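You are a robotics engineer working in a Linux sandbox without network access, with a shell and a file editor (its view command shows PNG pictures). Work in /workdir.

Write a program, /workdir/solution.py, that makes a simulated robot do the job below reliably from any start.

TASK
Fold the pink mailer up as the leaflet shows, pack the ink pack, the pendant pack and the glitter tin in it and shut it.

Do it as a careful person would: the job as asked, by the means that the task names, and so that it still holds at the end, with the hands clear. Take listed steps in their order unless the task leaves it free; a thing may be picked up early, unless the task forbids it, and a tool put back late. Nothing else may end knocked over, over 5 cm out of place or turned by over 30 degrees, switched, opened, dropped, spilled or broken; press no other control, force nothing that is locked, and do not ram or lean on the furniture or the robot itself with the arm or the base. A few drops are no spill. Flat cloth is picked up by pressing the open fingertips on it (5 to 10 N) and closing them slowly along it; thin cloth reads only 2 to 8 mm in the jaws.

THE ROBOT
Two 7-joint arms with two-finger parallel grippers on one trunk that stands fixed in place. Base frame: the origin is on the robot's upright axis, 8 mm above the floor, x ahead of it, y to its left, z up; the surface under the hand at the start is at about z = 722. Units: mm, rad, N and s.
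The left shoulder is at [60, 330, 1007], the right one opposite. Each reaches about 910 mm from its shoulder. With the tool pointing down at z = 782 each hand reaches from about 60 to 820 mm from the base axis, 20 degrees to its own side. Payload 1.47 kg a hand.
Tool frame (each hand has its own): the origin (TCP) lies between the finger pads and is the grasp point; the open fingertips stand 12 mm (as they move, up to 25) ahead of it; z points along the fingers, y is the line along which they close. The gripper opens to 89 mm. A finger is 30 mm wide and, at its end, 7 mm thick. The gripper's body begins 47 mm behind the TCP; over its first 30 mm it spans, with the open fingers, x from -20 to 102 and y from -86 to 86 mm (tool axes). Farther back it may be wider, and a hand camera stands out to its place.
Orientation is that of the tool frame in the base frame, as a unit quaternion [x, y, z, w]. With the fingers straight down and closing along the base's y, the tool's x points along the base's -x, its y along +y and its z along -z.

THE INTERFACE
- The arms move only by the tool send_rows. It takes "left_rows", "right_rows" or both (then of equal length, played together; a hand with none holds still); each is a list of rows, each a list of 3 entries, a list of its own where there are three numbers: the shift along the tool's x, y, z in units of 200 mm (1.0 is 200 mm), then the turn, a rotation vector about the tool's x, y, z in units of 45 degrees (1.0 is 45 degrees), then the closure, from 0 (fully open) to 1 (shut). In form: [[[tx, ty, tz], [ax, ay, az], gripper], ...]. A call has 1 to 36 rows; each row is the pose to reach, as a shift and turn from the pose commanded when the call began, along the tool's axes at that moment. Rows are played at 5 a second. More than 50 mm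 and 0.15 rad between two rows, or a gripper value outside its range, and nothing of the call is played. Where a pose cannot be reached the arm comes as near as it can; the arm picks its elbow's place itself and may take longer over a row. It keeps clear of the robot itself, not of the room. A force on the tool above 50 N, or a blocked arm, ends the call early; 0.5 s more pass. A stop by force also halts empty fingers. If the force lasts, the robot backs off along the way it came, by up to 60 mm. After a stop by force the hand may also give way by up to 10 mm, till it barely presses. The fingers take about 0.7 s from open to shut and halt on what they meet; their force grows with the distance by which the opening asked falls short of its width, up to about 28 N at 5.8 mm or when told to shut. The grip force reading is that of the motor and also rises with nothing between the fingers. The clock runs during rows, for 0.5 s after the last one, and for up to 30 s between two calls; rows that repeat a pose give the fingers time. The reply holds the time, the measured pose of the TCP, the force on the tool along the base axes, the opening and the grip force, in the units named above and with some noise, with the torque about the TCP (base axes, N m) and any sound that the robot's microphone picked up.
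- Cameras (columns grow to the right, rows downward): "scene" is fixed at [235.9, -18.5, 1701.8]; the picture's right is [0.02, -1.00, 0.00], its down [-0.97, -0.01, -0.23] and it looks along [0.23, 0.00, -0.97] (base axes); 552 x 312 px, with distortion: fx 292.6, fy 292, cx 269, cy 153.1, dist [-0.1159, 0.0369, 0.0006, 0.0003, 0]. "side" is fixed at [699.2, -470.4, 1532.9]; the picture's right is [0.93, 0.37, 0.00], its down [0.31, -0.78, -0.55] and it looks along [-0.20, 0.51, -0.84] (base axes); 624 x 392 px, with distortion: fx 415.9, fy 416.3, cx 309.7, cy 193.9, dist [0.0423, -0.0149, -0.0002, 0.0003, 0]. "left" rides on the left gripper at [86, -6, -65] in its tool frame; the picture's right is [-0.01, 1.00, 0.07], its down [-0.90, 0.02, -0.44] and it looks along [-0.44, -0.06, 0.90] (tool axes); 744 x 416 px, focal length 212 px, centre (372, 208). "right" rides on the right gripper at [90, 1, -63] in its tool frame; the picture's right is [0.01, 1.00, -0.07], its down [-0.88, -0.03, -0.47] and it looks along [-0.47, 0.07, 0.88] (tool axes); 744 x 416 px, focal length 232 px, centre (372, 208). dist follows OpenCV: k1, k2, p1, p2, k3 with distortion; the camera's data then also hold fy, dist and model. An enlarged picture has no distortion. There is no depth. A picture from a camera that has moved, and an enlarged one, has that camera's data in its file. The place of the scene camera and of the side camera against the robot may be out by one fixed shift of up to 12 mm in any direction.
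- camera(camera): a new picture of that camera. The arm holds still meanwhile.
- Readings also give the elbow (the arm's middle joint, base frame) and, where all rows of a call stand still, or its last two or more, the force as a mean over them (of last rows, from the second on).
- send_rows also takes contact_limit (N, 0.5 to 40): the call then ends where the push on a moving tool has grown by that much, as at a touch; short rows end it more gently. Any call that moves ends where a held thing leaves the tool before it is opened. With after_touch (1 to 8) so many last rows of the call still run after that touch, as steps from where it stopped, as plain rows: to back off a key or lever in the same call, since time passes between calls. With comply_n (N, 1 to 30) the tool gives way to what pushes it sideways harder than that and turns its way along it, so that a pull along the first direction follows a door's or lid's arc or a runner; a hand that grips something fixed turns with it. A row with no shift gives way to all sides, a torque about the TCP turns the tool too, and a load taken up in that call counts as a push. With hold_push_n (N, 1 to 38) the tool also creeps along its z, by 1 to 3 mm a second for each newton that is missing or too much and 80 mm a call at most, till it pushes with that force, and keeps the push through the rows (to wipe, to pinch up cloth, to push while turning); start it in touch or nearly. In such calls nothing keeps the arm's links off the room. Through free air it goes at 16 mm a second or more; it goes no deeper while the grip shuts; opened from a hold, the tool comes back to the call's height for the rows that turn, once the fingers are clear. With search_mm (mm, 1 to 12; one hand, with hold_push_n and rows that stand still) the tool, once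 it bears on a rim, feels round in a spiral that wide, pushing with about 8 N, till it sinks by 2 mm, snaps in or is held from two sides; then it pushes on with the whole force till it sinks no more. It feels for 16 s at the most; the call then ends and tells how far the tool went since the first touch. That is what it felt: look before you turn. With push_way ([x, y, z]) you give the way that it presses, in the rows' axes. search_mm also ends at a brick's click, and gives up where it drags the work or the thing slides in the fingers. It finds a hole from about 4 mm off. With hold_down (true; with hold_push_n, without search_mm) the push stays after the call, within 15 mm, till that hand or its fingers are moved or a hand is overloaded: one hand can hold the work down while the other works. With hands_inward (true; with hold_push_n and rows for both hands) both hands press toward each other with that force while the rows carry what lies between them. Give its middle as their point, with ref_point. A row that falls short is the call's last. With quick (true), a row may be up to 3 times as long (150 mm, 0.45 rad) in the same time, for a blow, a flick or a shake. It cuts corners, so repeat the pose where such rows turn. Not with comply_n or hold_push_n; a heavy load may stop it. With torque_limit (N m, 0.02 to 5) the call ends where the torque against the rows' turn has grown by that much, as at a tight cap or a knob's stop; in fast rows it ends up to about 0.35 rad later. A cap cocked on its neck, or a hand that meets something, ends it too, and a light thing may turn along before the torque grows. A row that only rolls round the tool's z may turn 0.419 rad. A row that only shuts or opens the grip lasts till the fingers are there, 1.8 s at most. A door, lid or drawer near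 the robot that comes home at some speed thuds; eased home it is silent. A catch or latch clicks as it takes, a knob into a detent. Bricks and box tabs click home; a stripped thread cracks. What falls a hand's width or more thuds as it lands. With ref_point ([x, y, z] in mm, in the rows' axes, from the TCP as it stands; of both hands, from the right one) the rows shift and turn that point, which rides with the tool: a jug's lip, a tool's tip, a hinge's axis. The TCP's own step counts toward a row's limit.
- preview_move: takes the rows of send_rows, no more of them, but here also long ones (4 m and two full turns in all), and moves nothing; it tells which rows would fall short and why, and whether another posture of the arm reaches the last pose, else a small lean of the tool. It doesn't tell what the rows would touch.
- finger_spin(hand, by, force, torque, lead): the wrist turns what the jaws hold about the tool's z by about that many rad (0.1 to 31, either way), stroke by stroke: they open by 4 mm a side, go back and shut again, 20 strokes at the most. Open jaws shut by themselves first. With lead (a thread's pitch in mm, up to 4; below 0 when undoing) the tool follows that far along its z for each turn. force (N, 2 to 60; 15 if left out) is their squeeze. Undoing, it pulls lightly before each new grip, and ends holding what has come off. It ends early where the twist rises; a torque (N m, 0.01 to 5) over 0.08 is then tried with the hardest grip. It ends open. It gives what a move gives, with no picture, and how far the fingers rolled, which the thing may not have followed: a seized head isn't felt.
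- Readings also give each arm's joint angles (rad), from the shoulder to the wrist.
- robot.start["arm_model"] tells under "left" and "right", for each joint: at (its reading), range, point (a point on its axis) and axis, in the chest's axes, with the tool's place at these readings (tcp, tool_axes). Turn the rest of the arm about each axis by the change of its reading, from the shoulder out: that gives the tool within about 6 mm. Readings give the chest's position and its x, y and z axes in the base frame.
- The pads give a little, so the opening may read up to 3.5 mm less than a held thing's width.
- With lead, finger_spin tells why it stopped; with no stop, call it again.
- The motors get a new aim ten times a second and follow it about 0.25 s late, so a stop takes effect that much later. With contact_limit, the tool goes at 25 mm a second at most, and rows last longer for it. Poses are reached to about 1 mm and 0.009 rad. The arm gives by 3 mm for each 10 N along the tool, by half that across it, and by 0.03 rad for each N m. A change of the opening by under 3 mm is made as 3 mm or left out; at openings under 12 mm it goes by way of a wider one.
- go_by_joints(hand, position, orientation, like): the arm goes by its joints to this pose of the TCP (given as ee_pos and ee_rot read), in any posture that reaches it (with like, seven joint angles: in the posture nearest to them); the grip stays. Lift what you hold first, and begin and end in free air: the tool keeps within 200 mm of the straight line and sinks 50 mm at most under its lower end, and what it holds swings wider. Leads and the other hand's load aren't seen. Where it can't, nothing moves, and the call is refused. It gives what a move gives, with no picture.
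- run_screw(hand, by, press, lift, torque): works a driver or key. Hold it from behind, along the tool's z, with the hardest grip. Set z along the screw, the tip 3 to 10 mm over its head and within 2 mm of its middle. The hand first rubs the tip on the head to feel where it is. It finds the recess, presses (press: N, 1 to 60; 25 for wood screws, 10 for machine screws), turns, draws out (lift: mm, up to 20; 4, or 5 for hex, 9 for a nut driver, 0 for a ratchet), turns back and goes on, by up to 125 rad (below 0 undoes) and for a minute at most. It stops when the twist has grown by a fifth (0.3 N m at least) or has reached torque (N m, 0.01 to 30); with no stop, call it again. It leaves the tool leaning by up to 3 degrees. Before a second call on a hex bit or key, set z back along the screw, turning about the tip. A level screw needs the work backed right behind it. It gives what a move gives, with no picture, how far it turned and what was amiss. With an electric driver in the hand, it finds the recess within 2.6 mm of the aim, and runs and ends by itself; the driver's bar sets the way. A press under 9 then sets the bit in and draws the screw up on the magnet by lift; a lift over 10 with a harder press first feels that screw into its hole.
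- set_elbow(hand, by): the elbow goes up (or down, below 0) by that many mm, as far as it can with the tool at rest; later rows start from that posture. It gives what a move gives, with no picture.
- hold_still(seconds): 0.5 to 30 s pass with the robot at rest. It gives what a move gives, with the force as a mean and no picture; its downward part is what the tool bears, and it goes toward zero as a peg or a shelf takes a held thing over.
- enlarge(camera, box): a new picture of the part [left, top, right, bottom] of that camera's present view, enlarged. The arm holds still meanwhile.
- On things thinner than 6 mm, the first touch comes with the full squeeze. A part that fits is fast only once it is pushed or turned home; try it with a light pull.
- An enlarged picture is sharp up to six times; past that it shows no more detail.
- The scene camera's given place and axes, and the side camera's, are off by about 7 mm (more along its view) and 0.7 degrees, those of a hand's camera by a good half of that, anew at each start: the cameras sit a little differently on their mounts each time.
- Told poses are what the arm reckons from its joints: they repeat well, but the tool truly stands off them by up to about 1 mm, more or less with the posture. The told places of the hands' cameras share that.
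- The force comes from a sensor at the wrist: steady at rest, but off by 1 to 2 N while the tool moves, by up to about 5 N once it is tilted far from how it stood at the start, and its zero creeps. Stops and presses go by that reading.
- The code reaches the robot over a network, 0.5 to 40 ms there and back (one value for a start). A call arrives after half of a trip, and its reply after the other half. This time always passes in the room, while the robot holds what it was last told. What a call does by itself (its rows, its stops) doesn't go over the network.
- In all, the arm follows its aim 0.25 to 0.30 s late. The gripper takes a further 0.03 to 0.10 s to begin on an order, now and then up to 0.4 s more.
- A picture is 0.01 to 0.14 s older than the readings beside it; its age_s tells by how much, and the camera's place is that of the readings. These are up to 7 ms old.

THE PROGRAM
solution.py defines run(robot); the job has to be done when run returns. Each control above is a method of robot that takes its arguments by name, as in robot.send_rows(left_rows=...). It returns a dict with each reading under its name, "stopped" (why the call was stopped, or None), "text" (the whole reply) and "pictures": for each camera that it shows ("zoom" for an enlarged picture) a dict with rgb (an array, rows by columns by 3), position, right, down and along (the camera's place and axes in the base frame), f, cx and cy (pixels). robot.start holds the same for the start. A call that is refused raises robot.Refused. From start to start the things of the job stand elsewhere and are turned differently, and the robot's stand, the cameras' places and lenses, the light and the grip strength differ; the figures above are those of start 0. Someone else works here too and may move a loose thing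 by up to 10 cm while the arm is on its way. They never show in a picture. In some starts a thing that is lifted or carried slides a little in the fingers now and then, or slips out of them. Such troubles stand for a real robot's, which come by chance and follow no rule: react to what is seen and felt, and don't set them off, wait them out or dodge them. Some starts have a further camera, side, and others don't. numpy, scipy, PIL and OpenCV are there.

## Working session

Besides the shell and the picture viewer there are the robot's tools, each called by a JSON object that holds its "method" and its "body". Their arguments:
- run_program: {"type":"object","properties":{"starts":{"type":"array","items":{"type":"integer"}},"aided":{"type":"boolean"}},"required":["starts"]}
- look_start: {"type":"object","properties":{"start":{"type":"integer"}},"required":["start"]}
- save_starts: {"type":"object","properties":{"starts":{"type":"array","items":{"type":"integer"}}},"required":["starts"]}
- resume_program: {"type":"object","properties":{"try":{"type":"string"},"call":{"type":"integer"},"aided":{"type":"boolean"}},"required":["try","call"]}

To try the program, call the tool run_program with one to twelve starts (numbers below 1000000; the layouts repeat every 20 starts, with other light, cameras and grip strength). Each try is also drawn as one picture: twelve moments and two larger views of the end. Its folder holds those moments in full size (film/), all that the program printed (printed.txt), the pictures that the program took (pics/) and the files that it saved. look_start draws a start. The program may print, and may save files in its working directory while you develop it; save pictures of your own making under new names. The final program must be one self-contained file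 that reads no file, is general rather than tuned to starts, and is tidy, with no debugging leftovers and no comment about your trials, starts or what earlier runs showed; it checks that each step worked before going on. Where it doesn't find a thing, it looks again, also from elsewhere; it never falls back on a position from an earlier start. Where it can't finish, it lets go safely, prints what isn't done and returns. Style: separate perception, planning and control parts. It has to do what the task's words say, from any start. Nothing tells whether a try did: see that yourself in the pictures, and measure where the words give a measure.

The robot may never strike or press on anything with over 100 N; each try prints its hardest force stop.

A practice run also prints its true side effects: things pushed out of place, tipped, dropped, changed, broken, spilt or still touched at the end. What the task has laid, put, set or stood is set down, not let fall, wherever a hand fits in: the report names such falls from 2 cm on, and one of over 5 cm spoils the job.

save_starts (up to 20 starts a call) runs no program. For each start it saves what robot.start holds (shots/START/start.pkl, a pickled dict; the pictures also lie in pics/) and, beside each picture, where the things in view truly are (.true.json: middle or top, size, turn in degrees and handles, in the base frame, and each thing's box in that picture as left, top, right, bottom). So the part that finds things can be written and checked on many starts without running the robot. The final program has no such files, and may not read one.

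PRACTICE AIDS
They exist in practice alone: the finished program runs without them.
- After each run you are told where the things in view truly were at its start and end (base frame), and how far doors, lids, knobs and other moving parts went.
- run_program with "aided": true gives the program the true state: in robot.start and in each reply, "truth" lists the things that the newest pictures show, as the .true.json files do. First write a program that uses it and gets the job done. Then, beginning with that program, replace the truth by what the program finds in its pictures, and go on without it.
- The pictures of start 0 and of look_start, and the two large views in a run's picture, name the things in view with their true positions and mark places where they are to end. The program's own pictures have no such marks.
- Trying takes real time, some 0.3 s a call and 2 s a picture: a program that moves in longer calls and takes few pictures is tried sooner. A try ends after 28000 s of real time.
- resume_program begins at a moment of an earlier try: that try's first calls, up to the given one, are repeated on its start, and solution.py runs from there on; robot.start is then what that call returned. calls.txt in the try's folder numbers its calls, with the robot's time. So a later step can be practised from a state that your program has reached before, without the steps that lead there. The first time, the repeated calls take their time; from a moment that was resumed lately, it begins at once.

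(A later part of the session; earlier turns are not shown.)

{"method": "run_program", "body": {"starts": [132,56,58,54], "aided": true}}

```text
start 132: the program ran to its end; ended at 566 s after 430 calls; force stops 0; side effects: none; picture: runs/049_start132/film.png
truly, at the start (base frame, mm): pink mailer middle [407.0, 116.0, 737.0], turned -109.0 degrees; ink pack middle [611.0, -226.0, 744.0], turned 167.0 degrees; pink mailer inside top [411.0, 114.0, 738.0], turned -109.0 degrees; pendant pack middle [766.0, 129.0, 744.0], turned -89.0 degrees; glitter tin middle [607.0, 272.0, 743.0], turned -94.0 degrees; pink mailer right back ear middle [458.0, -53.0, 737.0], turned to 0.0 degrees (shut 90.0, open 0.0); pink mailer right lid wing middle [564.0, -75.0, 737.0], turned to 0.0 degrees (shut 90.0, open 0.0); pink mailer right outer wall middle [358.0, -23.0, 737.0], turned to 0.0 degrees (shut 90.0, open 0.0); pink mailer right wall top middle [346.0, -59.0, 737.0], turned to 0.0 degrees (shut 90.0, open 0.0); pink mailer right inner wall middle [334.0, -93.0, 737.0], turned to 0.0 degrees (shut 90.0, open 0.0); pink mailer left wall top middle [469.0, 290.0, 737.0], turned to 0.0 degrees (shut 90.0, open 0.0); pink mailer left inner wall middle [481.0, 325.0, 737.0], turned to 0.0 degrees (shut 90.0, open 0.0); pink mailer left outer wall middle [456.0, 255.0, 737.0], turned to 0.0 degrees (shut 90.0, open 0.0); pink mailer back wall middle [507.0, 81.0, 737.0], turned to -0.0 degrees (shut 90.0, open 0.0); pink mailer left front ear middle [356.0, 285.0, 737.0], turned to -0.0 degrees (shut 90.0, open 0.0); pink mailer left back ear middle [553.0, 215.0, 737.0], turned to 0.0 degrees (shut 90.0, open 0.0)
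truly, at the end (base frame, mm): pink mailer middle [438.0, 105.0, 737.0], turned -94.0 degrees; ink pack middle [430.0, 68.0, 747.0], turned 176.0 degrees; pink mailer inside top [442.0, 104.0, 738.0], turned -94.0 degrees; pendant pack middle [467.0, 137.0, 747.0], turned -93.0 degrees; glitter tin middle [412.0, 143.0, 746.0], turned -22.0 degrees; pink mailer right wall top middle [431.0, -5.0, 805.0], turned to 88.2 degrees (shut 90.0, open 0.0); pink mailer left wall top middle [445.0, 215.0, 805.0], turned to 91.2 degrees (shut 90.0, open 0.0); pink mailer right outer wall middle [431.0, -9.0, 771.0], turned to 89.6 degrees (shut 90.0, open 0.0); pink mailer right inner wall middle [431.0, -2.0, 771.0], turned to 91.2 degrees (shut 90.0, open 0.0); pink mailer right lid wing middle [431.0, 7.0, 777.0], turned to 98.5 degrees (shut 90.0, open 0.0); pink mailer right front ear middle [391.0, -3.0, 770.0], turned to 89.6 degrees (shut 90.0, open 0.0); pink mailer right back ear middle [469.0, -8.0, 769.0], turned to 89.6 degrees (shut 90.0, open 0.0); pink mailer left outer wall middle [445.0, 218.0, 771.0], turned to 89.6 degrees (shut 90.0, open 0.0); pink mailer left front ear middle [405.0, 217.0, 770.0], turned to 89.6 degrees (shut 90.0, open 0.0); pink mailer left inner wall middle [444.0, 211.0, 771.0], turned to 88.2 degrees (shut 90.0, open 0.0); pink mailer left lid wing middle [443.0, 203.0, 777.0], turned to 98.5 degrees (shut 90.0, open 0.0)
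truly, parts that move: pink mailer right back ear turns from 90 (shut) to 0 (open) degrees: 0 at the start, -10.6 to 162.6 on the way, 89.6 at the end; pink mailer right lid wing turns from 90 (shut) to 0 (open) degrees: 0 at the start, 0 to 166.2 on the way, 98.5 at the end; pink mailer right outer wall turns from 90 (shut) to 0 (open) degrees: 0 at the start, 0 to 90.4 on the way, 89.6 at the end; pink mailer right wall top turns from 90 (shut) to 0 (open) degrees: 0 at the start, 0 to 94.2 on the way, 88.2 at the end; pink mailer right inner wall turns from 90 (shut) to 0 (open) degrees: 0 at the start, 0 to 108.9 on the way, 91.2 at the end; pink mailer left wall top turns from 90 (shut) to 0 (open) degrees: 0 at the start, -0.2 to 94.7 on the way, 91.2 at the end; pink mailer left inner wall turns from 90 (shut) to 0 (open) degrees: 0 at the start, 0 to 108.9 on the way, 88.2 at the end; pink mailer left outer wall turns from 90 (shut) to 0 (open) degrees: 0 at the start, 0 to 90.4 on the way, 89.6 at the end
The mailer is folded, packed and shut.

start 56: the program ran to its end; ended at 562 s after 425 calls; force stops 0; side effects: none; picture: runs/049_start56/film.png
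truly, at the start (base frame, mm): pink mailer middle [356.0, -7.0, 725.0], turned -91.0 degrees; ink pack middle [666.0, -235.0, 732.0], turned -160.0 degrees; pink mailer inside top [360.0, -7.0, 726.0], turned -91.0 degrees; pendant pack middle [704.0, 206.0, 732.0], turned 21.0 degrees; glitter tin middle [727.0, 114.0, 731.0], turned 80.0 degrees; pink mailer left back ear middle [463.0, 133.0, 725.0], turned to 0.0 degrees (shut 90.0, open 0.0); pink mailer left inner wall middle [360.0, 214.0, 725.0], turned to 0.0 degrees (shut 90.0, open 0.0); hardener bottle middle [661.0, -455.0, 799.0], turned -148.0 degrees; pink mailer left wall top middle [359.0, 178.0, 725.0], turned to 0.0 degrees (shut 90.0, open 0.0); pink mailer left outer wall middle [359.0, 140.0, 725.0], turned to 0.0 degrees (shut 90.0, open 0.0); pink mailer right lid wing middle [564.0, -139.0, 725.0], turned to 0.0 degrees (shut 90.0, open 0.0); resin bottle middle [785.0, -380.0, 799.0], turned 3.0 degrees; pink mailer left lid wing middle [569.0, 116.0, 725.0], turned to 0.0 degrees (shut 90.0, open 0.0); pink mailer right back ear middle [457.0, -152.0, 725.0], turned to 0.0 degrees (shut 90.0, open 0.0); pink mailer left front ear middle [254.0, 137.0, 725.0], turned to -0.0 degrees (shut 90.0, open 0.0); pink mailer back wall middle [461.0, -9.0, 725.0], turned to -0.0 degrees (shut 90.0, open 0.0)
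truly, at the end (base frame, mm): pink mailer middle [414.0, -3.0, 725.0], turned -86.0 degrees; ink pack middle [407.0, -38.0, 735.0], turned -177.0 degrees; pink mailer inside top [418.0, -3.0, 726.0], turned -86.0 degrees; pendant pack middle [439.0, 35.0, 735.0], turned 94.0 degrees; glitter tin middle [383.0, 32.0, 734.0], turned -170.0 degrees; pink mailer left wall top middle [407.0, 107.0, 793.0], turned to 90.5 degrees (shut 90.0, open 0.0); pink mailer right wall top middle [421.0, -113.0, 793.0], turned to 92.3 degrees (shut 90.0, open 0.0); pink mailer left outer wall middle [407.0, 111.0, 759.0], turned to 89.6 degrees (shut 90.0, open 0.0); pink mailer right outer wall middle [421.0, -116.0, 759.0], turned to 89.6 degrees (shut 90.0, open 0.0); pink mailer left inner wall middle [407.0, 103.0, 759.0], turned to 88.9 degrees (shut 90.0, open 0.0); pink mailer left lid wing middle [407.0, 96.0, 765.0], turned to 97.7 degrees (shut 90.0, open 0.0); pink mailer left front ear middle [367.0, 105.0, 758.0], turned to 89.6 degrees (shut 90.0, open 0.0); pink mailer left back ear middle [445.0, 110.0, 757.0], turned to 89.6 degrees (shut 90.0, open 0.0); pink mailer right front ear middle [382.0, -115.0, 758.0], turned to 89.6 degrees (shut 90.0, open 0.0); pink mailer right inner wall middle [421.0, -109.0, 759.0], turned to 87.1 degrees (shut 90.0, open 0.0); pink mailer right lid wing middle [420.0, -101.0, 765.0], turned to 97.4 degrees (shut 90.0, open 0.0)
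truly, parts that move: pink mailer left back ear turns from 90 (shut) to 0 (open) degrees: 0 at the start, -10 to 162.3 on the way, 89.6 at the end; pink mailer left inner wall turns from 90 (shut) to 0 (open) degrees: 0 at the start, 0 to 107.6 on the way, 88.9 at the end; pink mailer left wall top turns from 90 (shut) to 0 (open) degrees: 0 at the start, 0 to 92.6 on the way, 90.5 at the end; pink mailer left outer wall turns from 90 (shut) to 0 (open) degrees: 0 at the start, 0 to 90.4 on the way, 89.6 at the end; pink mailer right lid wing turns from 90 (shut) to 0 (open) degrees: 0 at the start, -9.5 to 168.6 on the way, 97.4 at the end; pink mailer left lid wing turns from 90 (shut) to 0 (open) degrees: 0 at the start, 0 to 164.5 on the way, 97.7 at the end; pink mailer right back ear turns from 90 (shut) to 0 (open) degrees: 0 at the start, -10 to 166.9 on the way, 89.6 at the end; pink mailer left front ear turns from 90 (shut) to 0 (open) degrees: -0 at the start, -15.6 to 170.6 on the way, 89.6 at the end
The mailer is folded, packed and shut.

start 58: the program ran to its end; ended at 179 s after 133 calls; force stops 0; side effects: none; picture: runs/049_start58/film.png
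truly, at the start (base frame, mm): pink mailer middle [420.0, 79.0, 729.0], turned -124.0 degrees; ink pack middle [449.0, -224.0, 736.0], turned 21.0 degrees; pink mailer inside top [424.0, 77.0, 730.0], turned -124.0 degrees; pendant pack middle [739.0, 175.0, 735.0], turned -66.0 degrees; glitter tin middle [655.0, 209.0, 736.0], turned 89.0 degrees; pink mailer right lid wing middle [522.0, -146.0, 729.0], turned to 0.0 degrees (shut 90.0, open 0.0); pink mailer tuck flap middle [676.0, -97.0, 729.0], turned to -0.0 degrees (shut 90.0, open 0.0); pink mailer lid middle [593.0, -40.0, 729.0], turned to -0.0 degrees (shut 90.0, open 0.0); pink mailer right back ear middle [426.0, -98.0, 729.0], turned to 0.0 degrees (shut 90.0, open 0.0); pink mailer back wall middle [507.0, 19.0, 729.0], turned to -0.0 degrees (shut 90.0, open 0.0); mailer leaflet middle [847.0, -114.0, 860.0], turned -89.0 degrees; pink mailer left front ear middle [415.0, 255.0, 729.0], turned to -0.0 degrees (shut 90.0, open 0.0); pink mailer left outer wall middle [504.0, 200.0, 729.0], turned to 0.0 degrees (shut 90.0, open 0.0); pink mailer front wall middle [333.0, 138.0, 729.0], turned to 0.0 degrees (shut 90.0, open 0.0); pink mailer left wall top middle [525.0, 231.0, 729.0], turned to 0.0 degrees (shut 90.0, open 0.0); pink mailer right outer wall middle [337.0, -43.0, 729.0], turned to 0.0 degrees (shut 90.0, open 0.0)
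truly, at the end (base frame, mm): pink mailer middle [423.0, 73.0, 729.0], turned -127.0 degrees; ink pack middle [449.0, -224.0, 736.0], turned 21.0 degrees; pink mailer inside top [426.0, 70.0, 730.0], turned -127.0 degrees; pendant pack middle [739.0, 175.0, 735.0], turned -66.0 degrees; glitter tin middle [655.0, 209.0, 736.0], turned 89.0 degrees; pink mailer left front ear middle [441.0, 237.0, 759.0], turned to -1.0 degrees (shut 90.0, open 0.0); pink mailer front wall middle [356.0, 123.0, 760.0], turned to 69.1 degrees (shut 90.0, open 0.0); pink mailer left outer wall middle [511.0, 191.0, 729.0], turned to 0.0 degrees (shut 90.0, open 0.0); pink mailer left wall top middle [533.0, 221.0, 729.0], turned to -0.2 degrees (shut 90.0, open 0.0); pink mailer right front ear middle [270.0, 9.0, 759.0], turned to -1.0 degrees (shut 90.0, open 0.0); pink mailer left back ear middle [579.0, 134.0, 757.0], turned to -1.7 degrees (shut 90.0, open 0.0); pink mailer left inner wall middle [556.0, 250.0, 729.0], turned to 0.2 degrees (shut 90.0, open 0.0); pink mailer left lid wing middle [610.0, 92.0, 852.0], turned to 0.2 degrees (shut 90.0, open 0.0); pink mailer back wall middle [493.0, 20.0, 759.0], turned to 61.2 degrees (shut 90.0, open 0.0); pink mailer lid middle [533.0, -10.0, 850.0], turned to 0.4 degrees (shut 90.0, open 0.0); pink mailer right wall top middle [312.0, -75.0, 729.0], turned to -0.0 degrees (shut 90.0, open 0.0)
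truly, parts that move: pink mailer right lid wing turns from 90 (shut) to 0 (open) degrees: 0 at the start, 0 to 1.5 on the way, 1.4 at the end; pink mailer tuck flap turns from 90 (shut) to 0 (open) degrees: -0 at the start, -0 to -0 on the way, 0 at the end; pink mailer lid turns from 90 (shut) to 0 (open) degrees: -0 at the start, -0.1 to 1.2 on the way, 0.4 at the end; pink mailer right back ear turns from 90 (shut) to 0 (open) degrees: 0 at the start, -10.9 to 162.5 on the way, 83.1 at the end; pink mailer back wall turns from 90 (shut) to 0 (open) degrees: -0 at the start, -0 to 143.2 on the way, 61.2 at the end; pink mailer left front ear turns from 90 (shut) to 0 (open) degrees: -0 at the start, -7.4 to -0 on the way, -1 at the end; pink mailer left outer wall turns from 90 (shut) to 0 (open) degrees: 0 at the start, -0.1 to 0.9 on the way, 0 at the end; pink mailer front wall turns from 90 (shut) to 0 (open) degrees: 0 at the start, 0 to 139.4 on the way, 69.1 at the end
Stopped while folding the ears in: right hand out of reach, approached as far as the arm can: row 1 (row 1: joint 1 at its end (1 is at the shoulder); short by 12.0 mm and 0.035 rad).
Not done: folding the ears in, raising the side walls, locking the first side wall, locking the second side wall, packing the things, bending the flap and the wings, shutting the lid

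start 54: the program ran to its end; ended at 563 s after 419 calls; force stops 0; side effects: none; picture: runs/049_start54/film.png
truly, at the start (base frame, mm): pink mailer middle [390.0, 30.0, 728.0], turned -95.0 degrees; ink pack middle [608.0, -218.0, 735.0], turned -51.0 degrees; pink mailer inside top [394.0, 30.0, 729.0], turned -95.0 degrees; pendant pack middle [758.0, 180.0, 734.0], turned 107.0 degrees; glitter tin middle [527.0, 275.0, 735.0], turned -102.0 degrees; pink mailer left wall top middle [407.0, 214.0, 728.0], turned to 0.0 degrees (shut 90.0, open 0.0); pink mailer left inner wall middle [410.0, 251.0, 728.0], turned to 0.0 degrees (shut 90.0, open 0.0); pink mailer left back ear middle [507.0, 162.0, 728.0], turned to 0.0 degrees (shut 90.0, open 0.0); pink mailer left outer wall middle [403.0, 177.0, 728.0], turned to 0.0 degrees (shut 90.0, open 0.0); pink mailer left front ear middle [299.0, 181.0, 728.0], turned to -0.0 degrees (shut 90.0, open 0.0); pink mailer left lid wing middle [612.0, 138.0, 728.0], turned to 0.0 degrees (shut 90.0, open 0.0); pink mailer back wall middle [495.0, 20.0, 728.0], turned to -0.0 degrees (shut 90.0, open 0.0); pink mailer right outer wall middle [376.0, -117.0, 728.0], turned to 0.0 degrees (shut 90.0, open 0.0); pink mailer right wall top middle [372.0, -154.0, 728.0], turned to 0.0 degrees (shut 90.0, open 0.0); pink mailer right back ear middle [480.0, -121.0, 728.0], turned to 0.0 degrees (shut 90.0, open 0.0); pink mailer right inner wall middle [369.0, -191.0, 728.0], turned to 0.0 degrees (shut 90.0, open 0.0)
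truly, at the end (base frame, mm): pink mailer middle [439.0, 16.0, 728.0], turned -94.0 degrees; ink pack middle [433.0, -22.0, 738.0], turned -4.0 degrees; pink mailer inside top [443.0, 16.0, 729.0], turned -94.0 degrees; pendant pack middle [471.0, 48.0, 737.0], turned 176.0 degrees; glitter tin middle [414.0, 53.0, 738.0], turned -61.0 degrees; pink mailer right wall top middle [432.0, -94.0, 796.0], turned to 89.3 degrees (shut 90.0, open 0.0); pink mailer left wall top middle [446.0, 126.0, 796.0], turned to 90.8 degrees (shut 90.0, open 0.0); pink mailer right outer wall middle [432.0, -97.0, 762.0], turned to 89.6 degrees (shut 90.0, open 0.0); pink mailer right inner wall middle [432.0, -90.0, 762.0], turned to 90.1 degrees (shut 90.0, open 0.0); pink mailer left outer wall middle [446.0, 129.0, 762.0], turned to 89.6 degrees (shut 90.0, open 0.0); pink mailer right lid wing middle [432.0, -82.0, 768.0], turned to 97.9 degrees (shut 90.0, open 0.0); pink mailer right front ear middle [392.0, -91.0, 761.0], turned to 89.6 degrees (shut 90.0, open 0.0); pink mailer right back ear middle [470.0, -97.0, 760.0], turned to 89.6 degrees (shut 90.0, open 0.0); pink mailer left front ear middle [407.0, 128.0, 761.0], turned to 89.6 degrees (shut 90.0, open 0.0); pink mailer left inner wall middle [446.0, 122.0, 762.0], turned to 88.6 degrees (shut 90.0, open 0.0); pink mailer left lid wing middle [445.0, 114.0, 768.0], turned to 97.5 degrees (shut 90.0, open 0.0)
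truly, parts that move: pink mailer left wall top turns from 90 (shut) to 0 (open) degrees: 0 at the start, -0.2 to 91.8 on the way, 90.8 at the end; pink mailer left inner wall turns from 90 (shut) to 0 (open) degrees: 0 at the start, 0 to 109.6 on the way, 88.6 at the end; pink mailer left back ear turns from 90 (shut) to 0 (open) degrees: 0 at the start, -10.1 to 166.2 on the way, 89.6 at the end; pink mailer left outer wall turns from 90 (shut) to 0 (open) degrees: 0 at the start, -0.1 to 90.4 on the way, 89.6 at the end; pink mailer left front ear turns from 90 (shut) to 0 (open) degrees: -0 at the start, -15.9 to 169.8 on the way, 89.6 at the end; pink mailer left lid wing turns from 90 (shut) to 0 (open) degrees: 0 at the start, -11.4 to 167.7 on the way, 97.5 at the end; pink mailer back wall turns from 90 (shut) to 0 (open) degrees: -0 at the start, -0 to 142.7 on the way, 91.1 at the end; pink mailer right outer wall turns from 90 (shut) to 0 (open) degrees: 0 at the start, 0 to 90.4 on the way, 89.6 at the end
The mailer is folded, packed and shut.
```

```bash
cd /workdir; cp -r src src_049; wc -l src/*.py
```

```text
   66 src/00_base.py
  155 src/10_model.py
  309 src/20_perception.py
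  273 src/30_planning.py
  215 src/40_control.py
  529 src/50_job.py
 1547 total
```

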